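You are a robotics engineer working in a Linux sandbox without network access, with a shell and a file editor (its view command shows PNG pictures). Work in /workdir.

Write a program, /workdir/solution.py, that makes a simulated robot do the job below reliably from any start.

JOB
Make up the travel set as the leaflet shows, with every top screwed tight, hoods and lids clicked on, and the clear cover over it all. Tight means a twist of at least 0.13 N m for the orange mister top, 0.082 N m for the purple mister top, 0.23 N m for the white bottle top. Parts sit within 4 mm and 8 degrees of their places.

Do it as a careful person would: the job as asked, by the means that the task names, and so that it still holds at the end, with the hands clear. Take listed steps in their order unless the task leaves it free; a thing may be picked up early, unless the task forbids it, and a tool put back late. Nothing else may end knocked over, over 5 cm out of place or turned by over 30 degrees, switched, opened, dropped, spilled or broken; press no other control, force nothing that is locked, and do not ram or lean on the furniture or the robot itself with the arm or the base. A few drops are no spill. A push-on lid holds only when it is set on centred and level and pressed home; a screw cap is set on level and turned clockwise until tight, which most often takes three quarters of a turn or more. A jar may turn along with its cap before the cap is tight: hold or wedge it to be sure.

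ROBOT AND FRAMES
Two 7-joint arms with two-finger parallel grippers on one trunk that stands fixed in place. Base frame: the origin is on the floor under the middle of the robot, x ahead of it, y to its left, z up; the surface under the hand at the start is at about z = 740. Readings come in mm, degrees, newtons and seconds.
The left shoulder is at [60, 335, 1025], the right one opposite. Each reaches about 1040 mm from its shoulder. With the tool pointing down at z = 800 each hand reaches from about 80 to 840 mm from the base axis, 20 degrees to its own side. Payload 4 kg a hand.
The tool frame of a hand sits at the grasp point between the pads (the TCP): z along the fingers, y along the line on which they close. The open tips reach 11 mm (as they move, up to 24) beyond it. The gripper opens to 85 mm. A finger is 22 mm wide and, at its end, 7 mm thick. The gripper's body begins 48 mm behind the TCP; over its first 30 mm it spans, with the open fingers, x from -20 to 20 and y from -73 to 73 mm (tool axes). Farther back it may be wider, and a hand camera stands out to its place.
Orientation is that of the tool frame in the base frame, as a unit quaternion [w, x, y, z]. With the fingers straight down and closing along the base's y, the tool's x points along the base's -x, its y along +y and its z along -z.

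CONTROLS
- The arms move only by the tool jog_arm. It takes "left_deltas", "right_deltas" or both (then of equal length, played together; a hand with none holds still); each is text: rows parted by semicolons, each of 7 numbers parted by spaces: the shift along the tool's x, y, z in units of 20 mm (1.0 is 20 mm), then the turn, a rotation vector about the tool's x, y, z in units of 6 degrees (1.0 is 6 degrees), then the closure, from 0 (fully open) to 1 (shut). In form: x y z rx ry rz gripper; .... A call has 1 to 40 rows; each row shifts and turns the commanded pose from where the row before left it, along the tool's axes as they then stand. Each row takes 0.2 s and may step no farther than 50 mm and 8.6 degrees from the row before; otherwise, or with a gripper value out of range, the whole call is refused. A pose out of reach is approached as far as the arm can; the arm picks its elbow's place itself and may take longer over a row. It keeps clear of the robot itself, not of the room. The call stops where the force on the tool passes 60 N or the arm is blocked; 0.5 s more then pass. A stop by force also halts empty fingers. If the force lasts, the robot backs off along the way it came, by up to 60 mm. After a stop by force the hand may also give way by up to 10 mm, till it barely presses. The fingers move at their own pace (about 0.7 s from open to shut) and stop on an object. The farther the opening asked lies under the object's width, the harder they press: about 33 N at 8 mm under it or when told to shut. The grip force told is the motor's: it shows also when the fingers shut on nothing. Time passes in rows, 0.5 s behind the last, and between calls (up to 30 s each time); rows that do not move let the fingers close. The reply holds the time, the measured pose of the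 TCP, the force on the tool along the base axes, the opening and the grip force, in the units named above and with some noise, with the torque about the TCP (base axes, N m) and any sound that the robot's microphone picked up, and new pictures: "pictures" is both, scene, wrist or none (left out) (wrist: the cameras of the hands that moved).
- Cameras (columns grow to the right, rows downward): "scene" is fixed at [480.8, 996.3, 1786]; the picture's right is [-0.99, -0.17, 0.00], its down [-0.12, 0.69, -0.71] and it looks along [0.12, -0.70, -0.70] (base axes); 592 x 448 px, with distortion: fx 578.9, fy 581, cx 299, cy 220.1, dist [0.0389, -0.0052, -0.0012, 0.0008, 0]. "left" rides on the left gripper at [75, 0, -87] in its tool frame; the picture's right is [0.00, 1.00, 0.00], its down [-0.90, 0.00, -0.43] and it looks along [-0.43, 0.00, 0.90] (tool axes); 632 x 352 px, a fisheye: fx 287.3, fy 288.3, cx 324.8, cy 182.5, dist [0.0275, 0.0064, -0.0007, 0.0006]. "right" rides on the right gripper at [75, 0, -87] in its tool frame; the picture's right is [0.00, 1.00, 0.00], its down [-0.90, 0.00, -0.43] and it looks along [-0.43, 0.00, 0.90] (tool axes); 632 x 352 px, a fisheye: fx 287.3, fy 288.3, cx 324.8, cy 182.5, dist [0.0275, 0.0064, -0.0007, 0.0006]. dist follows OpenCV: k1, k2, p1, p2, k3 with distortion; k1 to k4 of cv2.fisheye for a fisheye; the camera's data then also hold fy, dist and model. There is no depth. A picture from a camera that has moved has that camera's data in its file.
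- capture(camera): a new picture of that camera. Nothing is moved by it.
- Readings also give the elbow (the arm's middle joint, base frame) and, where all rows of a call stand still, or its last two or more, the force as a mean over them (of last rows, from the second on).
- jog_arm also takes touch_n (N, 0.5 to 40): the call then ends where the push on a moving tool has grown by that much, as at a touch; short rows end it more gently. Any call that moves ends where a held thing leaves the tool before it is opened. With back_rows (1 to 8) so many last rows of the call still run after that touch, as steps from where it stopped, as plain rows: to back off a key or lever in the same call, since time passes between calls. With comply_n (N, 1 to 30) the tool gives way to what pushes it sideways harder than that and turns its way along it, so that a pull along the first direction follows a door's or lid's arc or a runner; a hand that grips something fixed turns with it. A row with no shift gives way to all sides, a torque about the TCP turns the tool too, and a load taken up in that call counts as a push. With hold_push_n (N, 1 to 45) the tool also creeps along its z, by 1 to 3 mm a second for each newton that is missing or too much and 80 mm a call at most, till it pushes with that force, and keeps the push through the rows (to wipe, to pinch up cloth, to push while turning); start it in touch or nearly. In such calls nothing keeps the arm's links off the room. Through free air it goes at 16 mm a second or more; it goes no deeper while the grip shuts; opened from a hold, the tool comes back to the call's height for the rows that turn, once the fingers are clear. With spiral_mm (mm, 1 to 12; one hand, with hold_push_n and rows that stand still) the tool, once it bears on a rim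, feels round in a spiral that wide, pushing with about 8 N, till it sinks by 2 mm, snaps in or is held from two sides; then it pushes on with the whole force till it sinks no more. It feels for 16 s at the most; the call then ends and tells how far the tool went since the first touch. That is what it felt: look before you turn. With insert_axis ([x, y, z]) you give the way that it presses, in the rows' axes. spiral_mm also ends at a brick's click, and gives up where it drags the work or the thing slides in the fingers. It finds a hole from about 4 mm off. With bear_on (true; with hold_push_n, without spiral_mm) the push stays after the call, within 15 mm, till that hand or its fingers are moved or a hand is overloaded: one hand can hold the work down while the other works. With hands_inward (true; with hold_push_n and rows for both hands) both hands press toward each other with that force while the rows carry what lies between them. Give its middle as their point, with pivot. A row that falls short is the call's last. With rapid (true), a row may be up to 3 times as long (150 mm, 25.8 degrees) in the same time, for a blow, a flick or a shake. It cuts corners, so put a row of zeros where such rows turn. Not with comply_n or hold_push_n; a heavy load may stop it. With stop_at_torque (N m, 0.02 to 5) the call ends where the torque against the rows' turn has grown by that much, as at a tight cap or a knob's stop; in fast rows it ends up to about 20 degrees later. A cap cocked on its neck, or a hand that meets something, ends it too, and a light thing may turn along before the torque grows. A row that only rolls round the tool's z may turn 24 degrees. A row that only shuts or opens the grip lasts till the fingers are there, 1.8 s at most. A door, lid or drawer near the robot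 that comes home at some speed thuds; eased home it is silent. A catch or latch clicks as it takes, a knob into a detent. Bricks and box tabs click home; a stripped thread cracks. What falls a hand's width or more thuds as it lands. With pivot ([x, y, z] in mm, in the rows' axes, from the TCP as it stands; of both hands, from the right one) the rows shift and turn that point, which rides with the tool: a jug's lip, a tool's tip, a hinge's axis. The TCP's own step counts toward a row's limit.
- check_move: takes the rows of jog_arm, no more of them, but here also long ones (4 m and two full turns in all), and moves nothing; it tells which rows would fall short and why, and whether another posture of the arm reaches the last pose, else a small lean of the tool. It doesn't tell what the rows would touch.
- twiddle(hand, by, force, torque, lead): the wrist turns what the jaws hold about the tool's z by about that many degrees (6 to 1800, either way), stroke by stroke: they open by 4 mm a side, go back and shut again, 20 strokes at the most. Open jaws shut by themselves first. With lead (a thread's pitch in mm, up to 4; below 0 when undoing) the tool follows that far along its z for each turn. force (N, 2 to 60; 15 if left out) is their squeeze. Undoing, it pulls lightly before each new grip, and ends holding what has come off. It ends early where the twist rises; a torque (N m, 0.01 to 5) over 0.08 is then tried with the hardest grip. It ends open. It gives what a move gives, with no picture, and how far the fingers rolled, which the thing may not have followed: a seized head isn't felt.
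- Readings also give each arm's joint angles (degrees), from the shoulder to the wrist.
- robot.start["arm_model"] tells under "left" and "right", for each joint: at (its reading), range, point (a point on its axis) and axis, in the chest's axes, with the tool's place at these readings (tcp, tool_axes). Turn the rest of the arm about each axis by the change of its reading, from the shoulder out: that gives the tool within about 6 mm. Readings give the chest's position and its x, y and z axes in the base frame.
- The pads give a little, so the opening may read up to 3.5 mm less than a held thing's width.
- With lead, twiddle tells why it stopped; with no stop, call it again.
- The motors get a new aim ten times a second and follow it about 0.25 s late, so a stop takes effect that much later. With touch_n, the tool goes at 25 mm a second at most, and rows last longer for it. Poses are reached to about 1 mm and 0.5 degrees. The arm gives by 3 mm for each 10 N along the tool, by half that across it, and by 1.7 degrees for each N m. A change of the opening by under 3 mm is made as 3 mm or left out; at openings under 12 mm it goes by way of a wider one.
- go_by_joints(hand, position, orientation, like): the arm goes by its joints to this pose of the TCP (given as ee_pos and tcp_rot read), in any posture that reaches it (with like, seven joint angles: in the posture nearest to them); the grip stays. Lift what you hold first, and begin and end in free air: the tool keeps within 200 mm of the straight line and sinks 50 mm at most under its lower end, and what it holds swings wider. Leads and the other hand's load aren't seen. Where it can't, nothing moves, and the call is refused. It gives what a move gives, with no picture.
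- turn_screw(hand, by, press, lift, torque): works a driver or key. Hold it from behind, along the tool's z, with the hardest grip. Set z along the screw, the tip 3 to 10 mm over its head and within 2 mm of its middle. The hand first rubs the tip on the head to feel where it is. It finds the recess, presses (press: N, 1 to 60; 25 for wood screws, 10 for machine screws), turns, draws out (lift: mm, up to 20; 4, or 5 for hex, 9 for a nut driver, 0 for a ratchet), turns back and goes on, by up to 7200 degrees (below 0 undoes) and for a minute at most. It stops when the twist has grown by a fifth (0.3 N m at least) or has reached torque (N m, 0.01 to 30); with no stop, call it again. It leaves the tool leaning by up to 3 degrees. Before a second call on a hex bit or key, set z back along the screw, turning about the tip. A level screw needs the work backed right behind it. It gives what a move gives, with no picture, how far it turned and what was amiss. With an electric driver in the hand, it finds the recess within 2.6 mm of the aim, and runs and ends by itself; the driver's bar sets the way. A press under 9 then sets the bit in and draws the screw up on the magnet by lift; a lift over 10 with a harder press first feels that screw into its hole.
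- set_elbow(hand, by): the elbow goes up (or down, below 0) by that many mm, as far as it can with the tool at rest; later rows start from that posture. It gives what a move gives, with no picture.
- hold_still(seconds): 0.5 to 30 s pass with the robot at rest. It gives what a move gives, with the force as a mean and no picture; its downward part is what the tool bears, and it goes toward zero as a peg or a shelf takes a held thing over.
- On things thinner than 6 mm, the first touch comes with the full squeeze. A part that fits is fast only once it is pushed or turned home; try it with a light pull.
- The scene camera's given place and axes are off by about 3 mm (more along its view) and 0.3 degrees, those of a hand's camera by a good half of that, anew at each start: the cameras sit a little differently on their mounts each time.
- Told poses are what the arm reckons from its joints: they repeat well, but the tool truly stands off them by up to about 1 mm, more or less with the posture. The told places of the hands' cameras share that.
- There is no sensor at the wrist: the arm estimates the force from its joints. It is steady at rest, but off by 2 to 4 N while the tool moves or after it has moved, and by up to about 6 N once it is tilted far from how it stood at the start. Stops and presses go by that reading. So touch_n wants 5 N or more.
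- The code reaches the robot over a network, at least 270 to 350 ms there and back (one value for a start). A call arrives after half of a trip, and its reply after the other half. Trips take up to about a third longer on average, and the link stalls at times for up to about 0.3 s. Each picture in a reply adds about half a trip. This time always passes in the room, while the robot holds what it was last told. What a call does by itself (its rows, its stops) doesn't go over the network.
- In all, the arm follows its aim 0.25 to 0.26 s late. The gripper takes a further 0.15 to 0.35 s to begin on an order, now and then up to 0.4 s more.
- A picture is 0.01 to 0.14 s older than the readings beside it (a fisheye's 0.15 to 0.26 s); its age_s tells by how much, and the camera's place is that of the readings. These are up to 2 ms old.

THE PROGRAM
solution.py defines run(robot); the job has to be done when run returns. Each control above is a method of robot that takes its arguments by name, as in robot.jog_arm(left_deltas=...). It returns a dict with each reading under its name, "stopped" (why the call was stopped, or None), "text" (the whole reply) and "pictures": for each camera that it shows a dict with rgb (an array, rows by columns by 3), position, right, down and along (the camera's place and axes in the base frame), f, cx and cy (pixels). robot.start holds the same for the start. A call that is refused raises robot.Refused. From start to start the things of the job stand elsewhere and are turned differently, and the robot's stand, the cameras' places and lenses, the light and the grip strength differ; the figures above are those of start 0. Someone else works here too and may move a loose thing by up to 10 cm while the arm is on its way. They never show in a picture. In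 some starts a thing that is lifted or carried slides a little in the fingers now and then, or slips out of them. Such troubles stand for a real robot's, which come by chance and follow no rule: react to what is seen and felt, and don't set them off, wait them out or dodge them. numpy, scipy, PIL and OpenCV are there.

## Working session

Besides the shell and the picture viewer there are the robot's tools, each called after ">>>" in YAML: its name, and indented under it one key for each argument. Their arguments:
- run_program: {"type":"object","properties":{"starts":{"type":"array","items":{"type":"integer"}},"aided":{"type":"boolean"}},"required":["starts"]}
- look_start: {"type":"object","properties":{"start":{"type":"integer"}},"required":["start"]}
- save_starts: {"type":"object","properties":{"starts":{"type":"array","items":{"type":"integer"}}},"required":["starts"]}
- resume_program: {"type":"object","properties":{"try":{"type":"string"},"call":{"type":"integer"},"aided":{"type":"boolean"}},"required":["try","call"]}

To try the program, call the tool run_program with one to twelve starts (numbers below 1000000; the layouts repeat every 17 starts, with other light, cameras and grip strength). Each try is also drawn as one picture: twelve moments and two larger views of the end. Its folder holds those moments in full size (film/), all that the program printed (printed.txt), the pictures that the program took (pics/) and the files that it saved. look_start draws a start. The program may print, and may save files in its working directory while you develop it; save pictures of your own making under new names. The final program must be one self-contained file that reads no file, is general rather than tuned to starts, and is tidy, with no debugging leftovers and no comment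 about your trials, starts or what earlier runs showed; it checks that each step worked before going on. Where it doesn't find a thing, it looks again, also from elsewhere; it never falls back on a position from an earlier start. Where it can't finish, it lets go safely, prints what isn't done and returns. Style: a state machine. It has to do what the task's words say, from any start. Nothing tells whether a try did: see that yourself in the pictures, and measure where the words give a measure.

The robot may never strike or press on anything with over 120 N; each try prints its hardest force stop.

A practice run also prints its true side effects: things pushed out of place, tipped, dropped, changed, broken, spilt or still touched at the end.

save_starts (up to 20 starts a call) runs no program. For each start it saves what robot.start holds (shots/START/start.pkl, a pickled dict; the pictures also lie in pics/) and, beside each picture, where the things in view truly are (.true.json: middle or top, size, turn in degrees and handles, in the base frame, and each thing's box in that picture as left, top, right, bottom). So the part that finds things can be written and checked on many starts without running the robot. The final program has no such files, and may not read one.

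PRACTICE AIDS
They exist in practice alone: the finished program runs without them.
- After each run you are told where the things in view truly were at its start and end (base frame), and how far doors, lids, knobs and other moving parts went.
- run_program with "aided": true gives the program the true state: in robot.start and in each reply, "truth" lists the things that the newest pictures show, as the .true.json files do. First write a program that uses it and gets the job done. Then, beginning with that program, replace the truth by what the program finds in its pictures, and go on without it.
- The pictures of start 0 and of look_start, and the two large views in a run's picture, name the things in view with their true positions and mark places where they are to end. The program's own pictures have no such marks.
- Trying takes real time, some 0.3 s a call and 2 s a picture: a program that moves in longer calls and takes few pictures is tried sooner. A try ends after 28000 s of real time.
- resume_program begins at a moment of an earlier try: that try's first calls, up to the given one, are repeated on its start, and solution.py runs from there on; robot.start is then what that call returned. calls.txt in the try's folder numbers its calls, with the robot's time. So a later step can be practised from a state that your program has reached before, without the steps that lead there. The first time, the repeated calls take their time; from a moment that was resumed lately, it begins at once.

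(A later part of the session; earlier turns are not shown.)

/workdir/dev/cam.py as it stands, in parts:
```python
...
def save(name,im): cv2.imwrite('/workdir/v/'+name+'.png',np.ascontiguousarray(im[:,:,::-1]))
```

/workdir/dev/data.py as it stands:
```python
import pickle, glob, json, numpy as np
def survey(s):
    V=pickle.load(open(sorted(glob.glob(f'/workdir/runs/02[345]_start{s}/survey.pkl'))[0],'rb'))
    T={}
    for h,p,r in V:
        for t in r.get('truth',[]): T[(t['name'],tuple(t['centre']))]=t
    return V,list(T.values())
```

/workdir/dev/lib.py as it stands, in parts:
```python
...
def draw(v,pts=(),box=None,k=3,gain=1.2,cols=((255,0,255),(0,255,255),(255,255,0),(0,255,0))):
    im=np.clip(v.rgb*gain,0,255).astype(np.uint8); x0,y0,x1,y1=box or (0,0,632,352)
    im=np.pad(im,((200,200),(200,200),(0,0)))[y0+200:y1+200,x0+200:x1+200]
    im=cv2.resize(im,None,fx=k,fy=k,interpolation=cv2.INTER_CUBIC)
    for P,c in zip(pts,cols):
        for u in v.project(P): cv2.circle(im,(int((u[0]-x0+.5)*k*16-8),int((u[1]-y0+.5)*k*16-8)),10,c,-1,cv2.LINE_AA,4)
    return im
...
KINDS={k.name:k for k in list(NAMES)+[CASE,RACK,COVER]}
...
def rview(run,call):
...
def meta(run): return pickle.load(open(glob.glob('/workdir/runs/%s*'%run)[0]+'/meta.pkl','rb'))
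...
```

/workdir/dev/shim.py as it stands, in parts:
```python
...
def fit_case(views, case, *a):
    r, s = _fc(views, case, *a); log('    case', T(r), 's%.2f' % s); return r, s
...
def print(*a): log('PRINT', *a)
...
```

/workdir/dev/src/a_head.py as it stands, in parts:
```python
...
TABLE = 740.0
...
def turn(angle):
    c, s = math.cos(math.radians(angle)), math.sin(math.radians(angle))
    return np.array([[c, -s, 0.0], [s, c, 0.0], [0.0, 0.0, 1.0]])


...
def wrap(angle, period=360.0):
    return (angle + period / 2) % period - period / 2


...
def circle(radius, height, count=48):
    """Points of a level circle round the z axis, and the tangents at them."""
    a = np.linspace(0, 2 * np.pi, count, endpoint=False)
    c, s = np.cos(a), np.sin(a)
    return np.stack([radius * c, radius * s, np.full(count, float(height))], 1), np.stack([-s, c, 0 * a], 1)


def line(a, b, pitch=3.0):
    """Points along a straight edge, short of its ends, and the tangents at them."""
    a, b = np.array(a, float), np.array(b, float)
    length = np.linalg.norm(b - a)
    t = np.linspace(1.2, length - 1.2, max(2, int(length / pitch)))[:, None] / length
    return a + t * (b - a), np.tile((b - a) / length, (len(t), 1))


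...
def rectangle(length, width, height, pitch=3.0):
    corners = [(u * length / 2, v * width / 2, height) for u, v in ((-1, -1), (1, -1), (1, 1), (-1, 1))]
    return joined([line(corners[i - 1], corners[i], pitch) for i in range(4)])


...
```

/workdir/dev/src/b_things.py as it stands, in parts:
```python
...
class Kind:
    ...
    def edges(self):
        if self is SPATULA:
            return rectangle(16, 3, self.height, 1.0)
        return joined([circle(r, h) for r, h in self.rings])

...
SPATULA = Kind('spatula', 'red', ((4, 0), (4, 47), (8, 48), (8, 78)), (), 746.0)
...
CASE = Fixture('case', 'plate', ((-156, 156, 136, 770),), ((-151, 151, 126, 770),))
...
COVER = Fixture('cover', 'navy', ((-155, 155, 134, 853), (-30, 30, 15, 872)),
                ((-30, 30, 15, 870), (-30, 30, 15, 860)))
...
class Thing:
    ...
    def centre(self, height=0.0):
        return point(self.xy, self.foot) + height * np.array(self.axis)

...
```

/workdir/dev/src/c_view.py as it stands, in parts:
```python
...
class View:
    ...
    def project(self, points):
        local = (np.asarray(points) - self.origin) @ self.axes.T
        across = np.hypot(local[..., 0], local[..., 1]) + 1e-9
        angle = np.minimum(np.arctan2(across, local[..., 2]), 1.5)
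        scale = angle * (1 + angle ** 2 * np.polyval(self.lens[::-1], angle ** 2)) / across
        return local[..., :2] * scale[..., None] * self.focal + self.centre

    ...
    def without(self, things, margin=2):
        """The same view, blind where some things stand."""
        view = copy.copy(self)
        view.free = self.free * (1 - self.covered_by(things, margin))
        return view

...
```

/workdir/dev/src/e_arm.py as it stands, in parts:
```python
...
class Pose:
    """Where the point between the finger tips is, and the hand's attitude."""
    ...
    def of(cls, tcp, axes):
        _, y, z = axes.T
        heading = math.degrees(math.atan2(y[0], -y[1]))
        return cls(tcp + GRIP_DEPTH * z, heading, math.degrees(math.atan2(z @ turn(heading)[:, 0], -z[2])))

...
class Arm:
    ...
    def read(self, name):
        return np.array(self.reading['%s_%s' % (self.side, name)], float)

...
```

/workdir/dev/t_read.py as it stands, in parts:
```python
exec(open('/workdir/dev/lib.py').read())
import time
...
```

```bash
cd /workdir; cut -c1-220 runs/034_start0/log.txt | head -120
```

```text
 609 == choose dropper at well 9
 609     plan right dropper(725.4,-346.7,746.0 y-114.0 ax0.0,0.0) take -1 leave 25 lean 18 None
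 609 == approach dropper at well 9
 610   . jog l 1609s [704.1   14.08 950.67] h-26.6 l36.7 r0.1 F [2.0, 0.0, -0.8] o 34.3 0.0 J   
 611   . go_ l 1614s [ 399.91  450.52 1040.39] h20.1 l10.2 r0.1 F [1.7, 1.4, -0.4] o 34.3 0.0 J [-93  20 -93 104  25  68 -26]  
 612   . go_ r 1618s [ 725.4  -346.15  949.58] h-0.9 l17.9 r-0.0 F [-1.1, 1.9, 1.1] o 50.2 0.1 J [-26  51 -58  67  50  66 -28]  
 613   . jog r 1620s [ 725.7  -347.15  949.68] h-0.9 l17.9 r-0.0 F [-1.3, 1.7, 0.0] o 26.7 0.1 J   
 613     truth travel case [738, 33] y-96 t0 [740, 770]; dropper [725, -347] y-114 t0 [746, 831]
 614   . jog r 1622s [ 725.2  -347.65  855.58] h-0.9 l17.9 r-0.0 F [-0.8, 1.5, -0.3] o 26.7 0.0 J   
 614     truth travel case [738, 33] y-96 t0 [740, 770]; dropper [725, -347] y-114 t0 [746, 831]
 614     fit dropper(726.4,-346.7,746.0 y-114.0 ax0.0,0.0) -> dropper(725.2,-346.6,746.0 y-114.0 ax-0.0,0.0) top [ 725.24 -346.59  831.  ] s0.67
 614 == grip dropper at well 9
 615   . jog r 1624s [ 724.8  -347.15  851.18] h-0.9 l17.9 r-0.0 F [1.6, 1.7, -1.5] o 26.7 0.0 J   
 616   . jog r 1626s [ 725.2  -347.75  815.88] h-0.9 l17.9 r-0.0 F [1.3, 2.9, 1.1] o 26.7 0.2 J  {'touch_n': 8} 
 617   . jog r 1628s [ 725.1  -347.45  815.98] h-0.9 l17.9 r-0.0 F [1.3, 3.0, 1.2] o 13.9 22.2 J   
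 617 == aim dropper at well 9
 618   . jog r 1629s [ 725.6  -347.45  846.58] h-0.9 l17.9 r-0.0 F [-1.3, 0.5, -0.7] o 13.9 22.6 J   
 619   . jog r 1634s [667.45 -57.75 845.98] h24.5 l17.9 r-0.1 F [0.5, 1.9, -0.2] o 13.9 22.2 J   
 620   . jog r 1635s [667.55 -58.15 845.98] h24.3 l17.9 r-0.1 F [0.4, 2.2, -0.1] o 13.9 22.1 J   
 620     truth travel case [738, 33] y-96 t0 [740, 770]; dropper [668, -58] y-89 t1 [776, 861]
 620     fit dropper(667.6,-58.0,776.0 y-88.8 ax0.1,-0.1) -> dropper(667.3,-58.2,776.0 y-88.8 ax0.0,-0.1) top [667.4  -58.35 861.01] s0.49
 620     case case(738.1,33.2,740.0 y-96.1 ax0.0,0.0) s0.90
 620 == insert dropper at well 9
 621   . jog r 1637s [700.2  -42.06 845.7 ] h24.4 l18.1 r0.0 F [2.2, 0.7, -0.9] o 13.9 21.8 J   
 622   . jog r 1639s [699.1  -42.56 846.5 ] h24.4 l18.1 r0.0 F [0.1, 1.5, -1.0] o 13.9 22.3 J   
 623   . jog r 1640s [699.49 -42.89 842.46] h24.4 l17.6 r-0.1 F [0.5, 0.8, -1.2] o 13.9 22.2 J   
 624   . jog r 1643s [699.21 -42.78 817.97] h24.4 l17.7 r-0.1 F [0.5, 0.6, 3.7] o 13.9 22.2 J  {'touch_n': 6} 
 624 == release dropper at well 9
 625   . jog r 1645s [699.21 -42.76 814.57] h24.4 l17.7 r-0.2 F [-0.3, 1.7, -0.5] o 20.8 0.1 J   
 626   . jog r 1646s [699.13 -42.96 844.77] h24.4 l17.8 r-0.1 F [0.5, 2.2, -0.8] o 20.8 0.0 J   
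 626 == check dropper at well 9
 627   . jog r 1648s [698.62 -42.15 900.56] h24.5 l17.6 r0.3 F [1.8, 0.9, -1.3] o 20.8 0.0 J   
 628   . jog r 1650s [698.27 -43.11 900.21] h24.5 l37.0 r0.0 F [1.0, 1.8, -2.1] o 37.0 0.0 J   
 628     truth travel case [738, 33] y-96 t0 [740, 770]; dropper [699, -43] y-89 t0 [748, 833]
 628     case case(738.1,33.2,740.0 y-96.2 ax0.0,0.0) s0.86
 628     fit dropper(698.7,-43.0,748.0 y-96.1 ax0.0,0.0) -> dropper(699.0,-42.8,748.0 y-96.1 ax-0.0,-0.0) top [699.   -42.79 832.98] s0.91
 628 PRINT done: dropper at well 9
 628 == choose spatula at well 10
 628     plan right spatula(745.8,-302.0,746.0 y-114.0 ax0.0,0.0) take -24 leave -6 lean 18 None
 628 == approach spatula at well 10
 629   . jog r 1652s [697.68 -42.76 950.51] h24.4 l36.9 r0.2 F [2.5, 2.5, -1.2] o 37.0 0.1 J   
 630   . go_ r 1655s [ 744.82 -302.75  950.19] h-23.9 l18.1 r-0.3 F [2.1, 0.5, 0.3] o 37.0 0.1 J [ -5  46 -25  59  31  65 -45]  
 631   . jog r 1656s [ 745.02 -302.68  950.19] h-23.9 l18.1 r-0.2 F [2.0, 0.6, 0.3] o 28.7 0.0 J   
 631     truth travel case [738, 33] y-96 t0 [740, 770]; cream spatula [746, -302] y-114 t0 [746, 824]
 632   . jog r 1658s [ 746.43 -301.38  847.48] h-23.9 l17.9 r0.5 F [0.1, 3.7, -0.4] o 28.7 0.1 J   
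 632     truth travel case [738, 33] y-96 t0 [740, 770]; cream spatula [746, -302] y-114 t0 [746, 824]
 632     fit spatula(743.8,-305.0,746.0 y-114.0 ax0.0,0.0) -> spatula(744.1,-302.4,746.0 y-114.3 ax0.0,0.0) top [ 744.06 -302.4   824.  ] s0.43
 632 == grip spatula at well 10
 633   . jog r 1660s [ 743.71 -302.31  843.48] h-24.4 l17.9 r0.5 F [0.3, 2.0, 0.6] o 28.7 0.1 J   
 634   . jog r 1662s [ 744.71 -302.21  813.78] h-24.4 l17.9 r0.5 F [0.7, 1.6, 0.5] o 28.7 0.0 J  {'touch_n': 8} 
 635   . jog r 1664s [ 744.82 -302.09  813.98] h-24.4 l17.9 r0.4 F [0.8, 2.0, 0.2] o 15.8 24.6 J   
 635 == aim spatula at well 10
 636   . jog r 1665s [ 744.04 -302.7   844.47] h-24.4 l17.8 r-0.1 F [0.3, 1.8, -1.8] o 15.8 23.7 J   
 637   . jog r 1670s [658.8  -85.12 843.19] h-6.4 l18.1 r0.0 F [1.1, 1.4, -0.8] o 15.8 25.0 J   
 638   . jog r 1671s [658.8  -85.12 843.69] h-6.4 l18.1 r0.0 F [1.0, 1.3, -0.7] o 15.8 24.9 J   
 638     truth travel case [738, 33] y-96 t0 [740, 770]; cream spatula [660, -85] y-96 t1 [776, 854]
 638     fit spatula(658.6,-84.7,775.7 y-96.3 ax-0.3,-0.3) -> spatula(659.2,-84.7,775.7 y-96.3 ax-0.2,-0.3) top [658.87 -85.19 853.68] s0.42
 638     case case(737.9,33.1,740.0 y-96.1 ax0.0,0.0) s0.91
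 638 == insert spatula at well 10
 639   . jog r 1673s [693.   -89.02 843.99] h-6.4 l18.1 r0.0 F [2.8, 1.6, -1.3] o 15.8 24.2 J   
 640   . jog r 1674s [693.23 -88.72 841.  ] h-6.4 l18.2 r0.0 F [0.9, 0.6, -1.9] o 15.8 23.9 J   
 641   . jog r 1676s [693.83 -87.9  840.77] h-5.9 l17.7 r0.1 F [0.0, 2.3, 1.0] o 15.8 24.8 J   
 642   . jog r 1679s [693.83 -88.23 815.87] h-6.0 l17.7 r0.2 F [-0.2, 0.6, 6.0] o 15.8 24.2 J  {'touch_n': 6} 
 642 == release spatula at well 10
 643   . jog r 1681s [693.71 -88.22 815.86] h-6.0 l17.6 r0.2 F [1.5, 1.4, 0.0] o 22.8 0.1 J   
 644   . jog r 1683s [693.26 -89.01 841.88] h-5.9 l17.8 r-0.3 F [0.3, 1.9, 0.1] o 22.8 0.1 J   
 644 == check spatula at well 10
 645   . jog r 1684s [692.36 -88.3  900.58] h-5.9 l17.9 r0.1 F [2.0, 2.7, -0.8] o 22.8 0.0 J   
 646   . jog r 1687s [694.14 -87.78 900.42] h21.1 l37.0 r-0.1 F [2.0, 2.6, -1.1] o 38.9 0.0 J   
 646     truth travel case [738, 33] y-96 t0 [740, 770]; cream spatula [694, -88] y-96 t0 [748, 826]
 646     case case(738.1,33.0,740.0 y-96.2 ax0.0,0.0) s0.88
 646     fit spatula(693.8,-87.9,748.0 y-96.1 ax0.0,0.0) -> spatula(694.0,-87.6,748.0 y-96.2 ax-0.0,-0.0) top [693.96 -87.61 826.  ] s0.63
 646 PRINT done: spatula at well 10
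 646 == choose cover
 646     plan left cover(735.0,430.0,740.0 y0.0 ax0.0,0.0) take 0 leave -90 lean 50 cover(590.0,300.0,740.0 y-90.0 ax0.0,0.0)
 646 == approach cover
 647   . jog r 1689s [693.74 -87.09 950.42] h20.9 l37.0 r-0.2 F [1.9, 2.0, -1.3] o 38.9 0.0 J   
 648   . go_ r 1694s [ 399.98 -449.74 1040.39] h-20.1 l10.1 r0.1 F [1.4, 2.3, -1.4] o 38.9 0.0 J [-93  19 -92 104  24  68 -26]  
 649   . go_ l 1700s [734.59 430.09 949.98] h-0.1 l50.0 r-0.0 F [2.8, 0.3, -1.1] o 34.3 0.1 J [-46  43 -52 103 109  20 -82]  
 650   . jog l 1701s [734.69 430.09 950.18] h-0.1 l50.0 r-0.0 F [2.9, 0.3, -1.1] o 28.4 0.1 J   
 650     truth travel case [738, 33] y-96 t0 [740, 770]; case cover [734, 432] y-3 t0 [740, 872]
 651   . jog l 1703s [735.79 429.39 896.18] h-0.1 l50.0 r-0.0 F [3.4, 0.6, -1.1] o 28.4 0.2 J   
 651     truth travel case [738, 33] y-96 t0 [740, 770]; case cover [734, 432] y-3 t0 [740, 872]
 651     fit cover(734.0,432.0,740.0 y-3.0 ax0.0,0.0) -> cover(733.6,431.6,740.0 y-2.7 ax-0.0,-0.0) top [733.6  431.57 872.01] s0.78
 651 == grip cover
 652   . jog l 1705s [734.49 431.09 892.8 ] h-2.6 l50.1 r-0.1 F [2.8, -0.3, -1.2] o 28.4 0.1 J   
 653   . jog l 1707s [733.89 431.09 871.3 ] h-2.6 l50.1 r-0.1 F [3.1, -0.2, -0.4] o 28.4 0.2 J  {'touch_n': 8} 
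 654   . jog l 1708s [733.86 431.07 871.35] h-2.7 l49.8 r0.0 F [3.3, 1.2, 0.0] o 15.8 32.8 J   
 654 == set_down cover
 655   . jog l 1710s [734.16 430.89 901.55] h-2.6 l49.8 r-0.1 F [1.6, -0.2, -2.0] o 15.8 32.6 J   
 656   . jog l 1715s [590.76 300.12 885.38] h-90.0 l49.9 r-0.4 F [0.5, 0.1, -1.7] o 15.8 32.9 J   
 657   . jog l 1718s [591.11 299.21 871.68] h-90.0 l50.0 r-0.1 F [0.1, 0.7, -0.3] o 15.8 33.2 J  {'touch_n': 6} ["stopped in row 8 (left hand): the force on the tool changed by as much as was asked; the commanded pose no
 658   . jog l 1720s [591.11 299.21 871.68] h-90.0 l50.0 r-0.1 F [0.0, 0.4, -0.5] o 22.4 0.0 J   
 659   . jog l 1721s [590.03 299.13 901.57] h-89.9 l49.9 r-0.1 F [0.6, -0.3, -0.9] o 22.4 0.1 J   
 659 == choose cover
 659     plan right cover(591.4,299.1,740.0 y-90.1 ax0.0,0.0) take 90 leave 84 lean 50 None
 659 == approach cover
 660   . jog l 1723s [590.65 300.24 950.05] h-89.8 l49.8 r-0.2 F [0.8, 0.1, -1.4] o 22.4 0.1 J   
 661   . go_ l 1731s [ 399.8   449.75 1040.49] h20.2 l10.3 r-0.0 F [2.3, 1.0, -0.7] o 22.4 0.0 J [-93  19 -93 105  24  68 -26]  
 662   . go_ r 1737s [590.67 299.32 949.52] h89.6 l50.2 r-0.0 F [0.1, 1.6, 0.0] o 38.9 0.0 J [ 16  81 -95  49  64  54  30]  
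 663   . jog r 1739s [590.86 298.92 949.52] h90.1 l50.2 r-0.1 F [0.9, -1.1, -2.7] o 28.7 0.0 J   
 663     truth travel case [738, 33] y-96 t0 [740, 770]; case cover [591, 300] y-90 t0 [740, 872]
 664   . jog r 1741s [591.82 298.67 896.27] h90.1 l49.9 r0.2 F [0.4, 1.8, 0.2] o 28.7 0.2 J   
 664     truth travel case [738, 33] y-96 t0 [740, 770]; case cover [591, 300] y-90 t0 [740, 872]
 664     fit cover(591.9,299.6,740.0 y-90.0 ax0.0,0.0) -> cover(591.7,298.9,740.0 y-90.2 ax-0.0,-0.0) top [591.72 298.94 872.01] s0.79
 664 == grip cover
 665   . jog r 1743s [592.02 298.47 892.57] h90.1 l49.9 r0.2 F [1.0, 1.6, -0.7] o 28.7 0.0 J   
 666   . jog r 1744s [592.39 298.26 871.65] h90.2 l49.8 r0.2 F [0.2, -0.9, -0.1] o 28.7 0.0 J  {'touch_n': 8} 
 667   . jog r 1746s [592.39 298.26 871.55] h90.2 l49.8 r0.2 F [0.4, -0.4, 0.7] o 15.8 32.9 J   
 667 == aim cover
 668   . jog r 1748s [592.28 298.15 901.74] h90.2 l49.7 r0.1 F [-0.6, -0.4, -3.2] o 15.8 32.8 J   
 669   . jog r 1753s [ 739.34   31.52 1002.96] h83.9 l49.8 r-0.2 F [0.6, -0.1, -2.0] o 15.8 32.5 J   
 670   . jog r 1754s [ 739.04   31.92 1002.86] h83.9 l49.8 r-0.2 F [0.5, -0.3, -2.1] o 15.8 33.1 J   
 670     truth travel case [738, 33] y-96 t0 [740, 770]; case cover [739, 33] y-96 t0 [871, 1004]
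 670     fit cover(738.2,32.8,871.3 y-96.4 ax0.4,-0.1) -> cover(738.4,32.8,871.3 y-97.2 ax0.4,-0.1) top [ 739.28   32.57 1003.32] s0.52
 670     case case(738.1,33.0,740.0 y-96.2 ax0.0,0.0) s0.00
 670     case case(961.3,67.4,740.0 y-91.4 ax0.0,0.0) s0.37
 670     case case(960.7,60.3,740.0 y-87.7 ax0.0,0.0) s0.34
 670 !! TROUBLE aim the case is not to be seen
```

```bash
cd /workdir && python - <<'EOF'
exec(open('/workdir/dev/lib.py').read())
v=rview('034',670)
c=Thing(COVER,np.array([738.6,32.8]),871.3,-96.3)
E=[rectangle(310,134,z,4)[0]@turn(c.yaw).T+c.centre() for z in (0,112)]
save('a',np.vstack([draw(v,k=2,gain=1.2),draw(v,E,k=2,gain=1.2)]))
ims=[]
for f in meta('034')['fits']:
    call,name,xy,foot,yaw,axis,freedom,a,k,res,s=f
    if name=='spatula':
        v=rview('034',call); r=Thing(SPATULA,*res)
        c=v.project(r.top).astype(int); ims.append(draw(v,[r.kind.edges()[0]@turn(r.yaw).T+r.centre(),circle(3.5,0,12)[0]+r.centre()],(c[0]-50,c[1]-80,c[0]+50,c[1]+40),k=5,gain=1.8))
save('b',np.hstack(ims))
EOF
```

```text
(no output)
```

View /workdir/v/a.png

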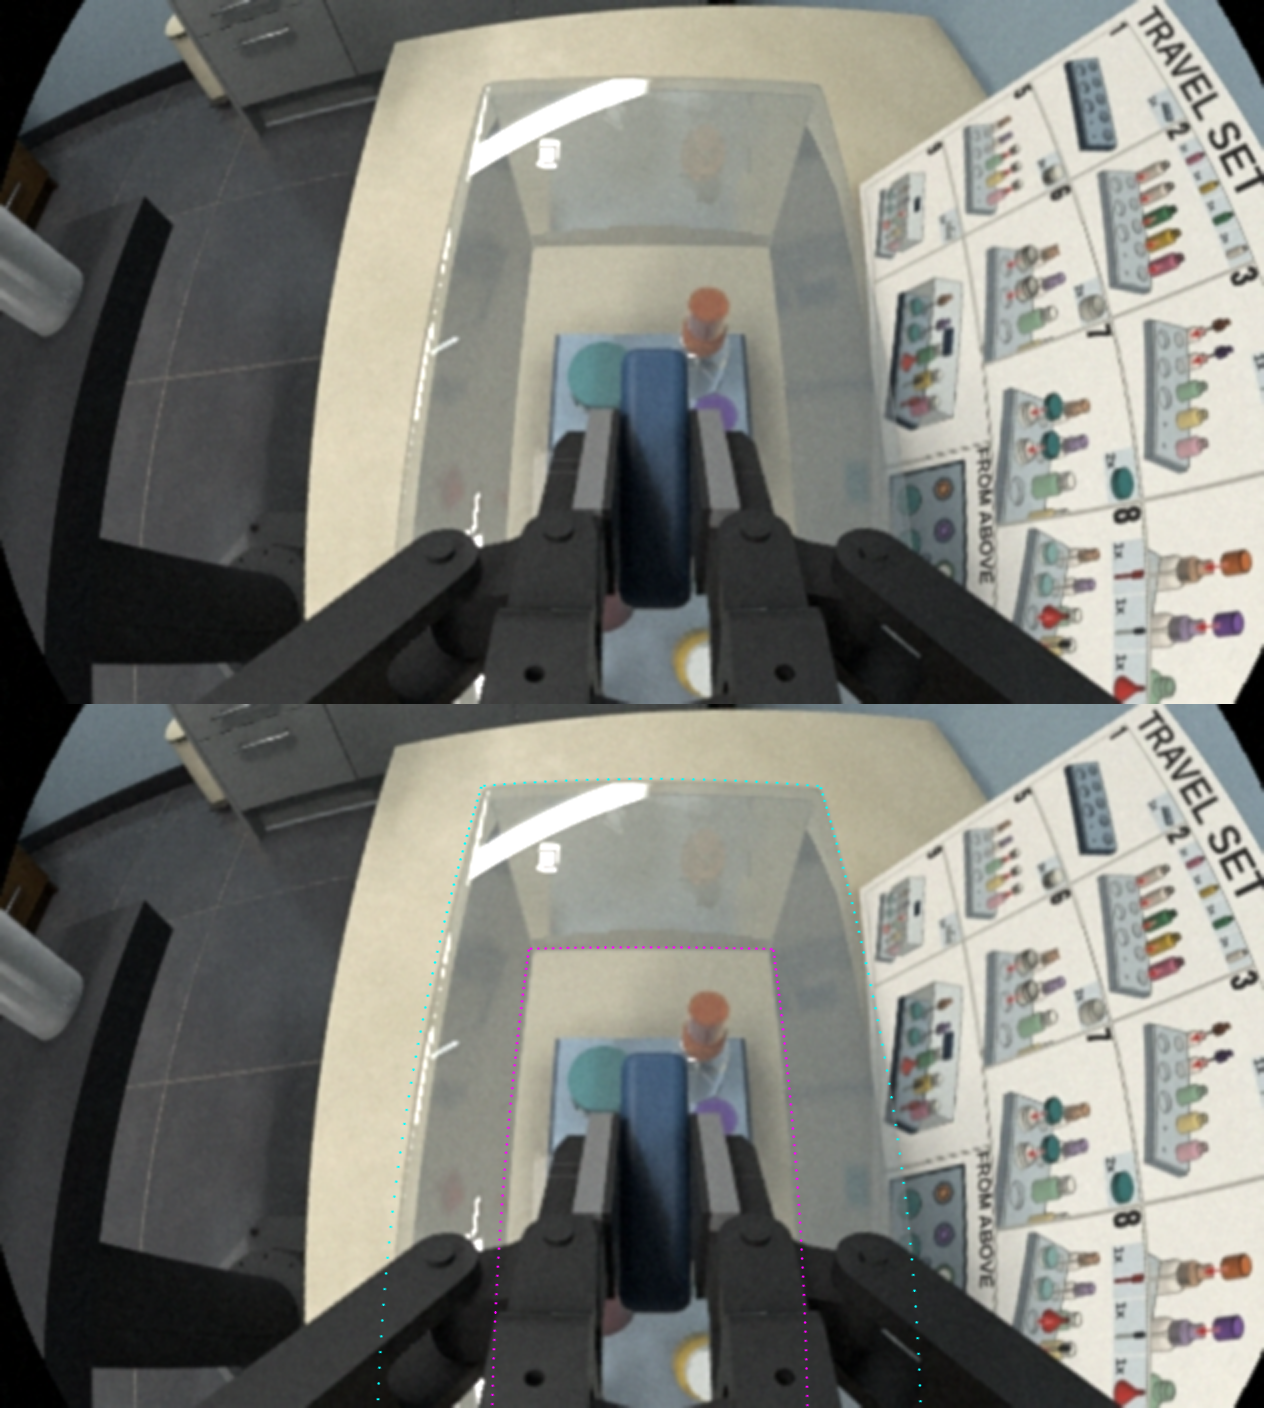

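View /workdir/v/b.png

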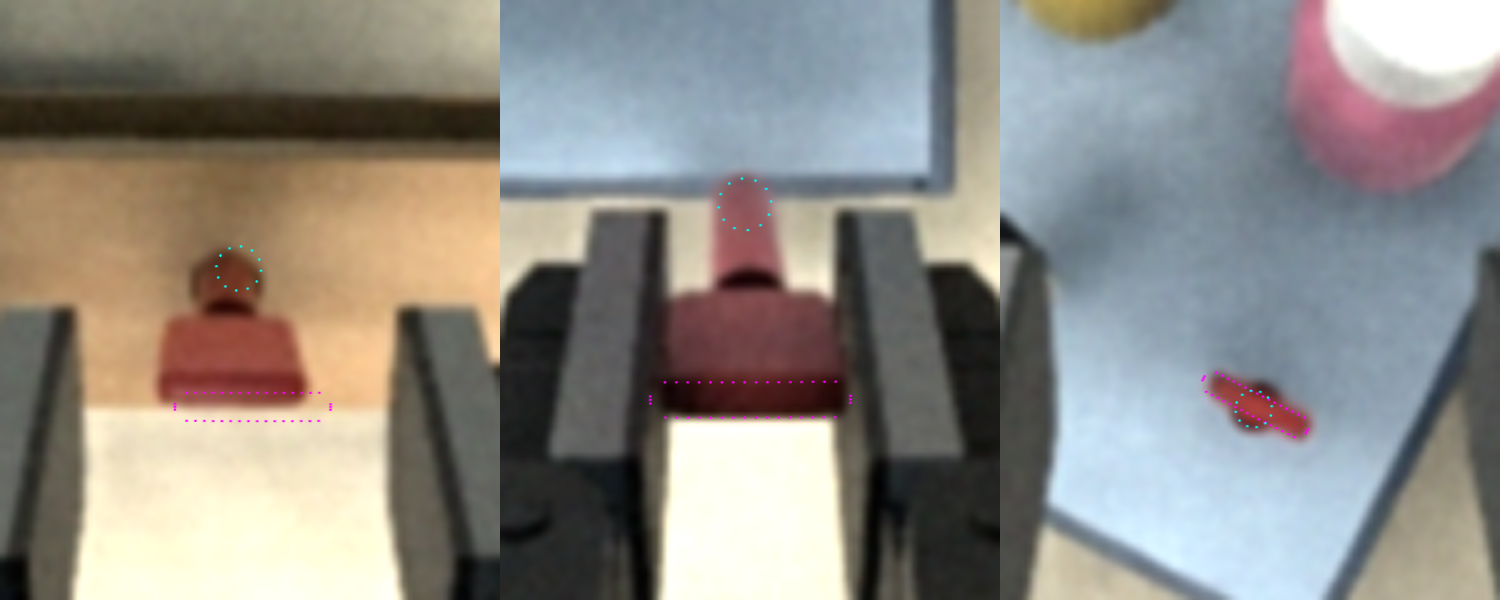

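```bash
cd /workdir && python - <<'EOF'
exec(open('/workdir/dev/lib.py').read())
st=meta('034')['states'][659]
case=Thing(CASE,np.array(st['case'][1]),TABLE,st['case'][3]); placed=[Thing(KINDS[t[0]],np.array(t[1]),t[2],t[3]) for w,t in st['placed']]
v=rview('034',670)
for d in ((0,0,0),(3,2,0),(-3,4,1)):
    r,s=fit_case([v.without(placed,1)],Thing(CASE,case.xy+d[:2],TABLE,case.yaw+d[2])); print(case.xy,case.yaw,r.xy,r.yaw,s)
# offsets of single edges of the cover
for call,c in ((670,Thing(COVER,np.array([738.7,32.8]),871.3,-96.3)),(664,Thing(COVER,np.array([591.5,299.2]),740,-90.2)),(651,Thing(COVER,np.array([733.6,431.6]),740,-2.7))):
    v=rview('034',call); h=Pose.of(v.tcp,v.tool).heading; R=turn(h+wrap(c.yaw-h,180))
    for name,(L,W,z) in dict(low=(306,130,0),top=(310,134,112),handle=(60,15,132)).items():
        o=[]
        for a,b,n in (((L/2,-W/2,z),(L/2,W/2,z),(1,0,0)),((-L/2,-W/2,z),(-L/2,W/2,z),(-1,0,0)),((-L/2,W/2,z),(L/2,W/2,z),(0,1,0)),((-L/2,-W/2,z),(L/2,-W/2,z),(0,-1,0))):
            P,Tn=line(a,b,2); P=P@R.T+c.centre(); Tn=Tn@R.T
            px,nr,off,w,seen=v.edges(P,Tn,4); sl=((v.project(P+0.1*R@n)-px)*nr).sum(1)/0.1
            ok=w>.3
            o.append('%.1f±%.1f n%d w%.2f'%(np.median((off/sl)[ok]),np.std((off/sl)[ok]),ok.sum(),w[seen].mean()) if ok.sum()>3 else '-')
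        print(call,name,o)
save('a',np.vstack([draw(rview('034',c),k=2) for c in (651,664)]))
EOF
```

```text
[738.13  32.99] -96.18979861014735 [737.57  23.  ] -96.11822979118898 0.5127365112304687
[738.13  32.99] -96.18979861014735 [739.11  34.01] -95.95048583007093 0.7667047674005681
[738.13  32.99] -96.18979861014735 [739.03  34.03] -95.99102459412991 0.7667178760875355
670 low ['0.5±0.2 n65 w0.88', '-', '-0.8±0.2 n62 w0.93', '-0.5±0.2 n61 w0.78']
670 top ['-0.8±1.0 n67 w0.82', '-', '-1.5±0.7 n87 w0.88', '0.2±1.0 n81 w0.82']
670 handle ['-2.0±1.8 n7 w0.82', '0.3±0.2 n6 w0.87', '-0.8±1.0 n6 w0.72', '1.1±0.3 n7 w0.97']
664 low ['-0.2±0.1 n65 w0.83', '-', '-0.6±0.5 n52 w0.83', '-0.5±0.6 n50 w0.88']
664 top ['-1.0±1.4 n67 w0.85', '-', '-2.5±1.1 n74 w0.92', '-0.3±0.2 n76 w0.76']
664 handle ['-1.8±0.0 n5 w0.71', '0.4±0.5 n7 w0.99', '-0.1±0.2 n29 w0.96', '0.3±0.2 n29 w0.96']
651 low ['-0.6±0.3 n64 w0.79', '-', '-1.3±0.5 n53 w0.72', '-0.3±0.8 n50 w0.68']
651 top ['-1.0±0.5 n64 w0.68', '-', '-0.8±0.2 n78 w0.68', '-0.5±0.8 n73 w0.68']
651 handle ['-1.7±0.3 n6 w0.86', '0.1±0.4 n7 w0.99', '0.1±0.3 n29 w0.96', '0.2±0.4 n30 w0.97']
```

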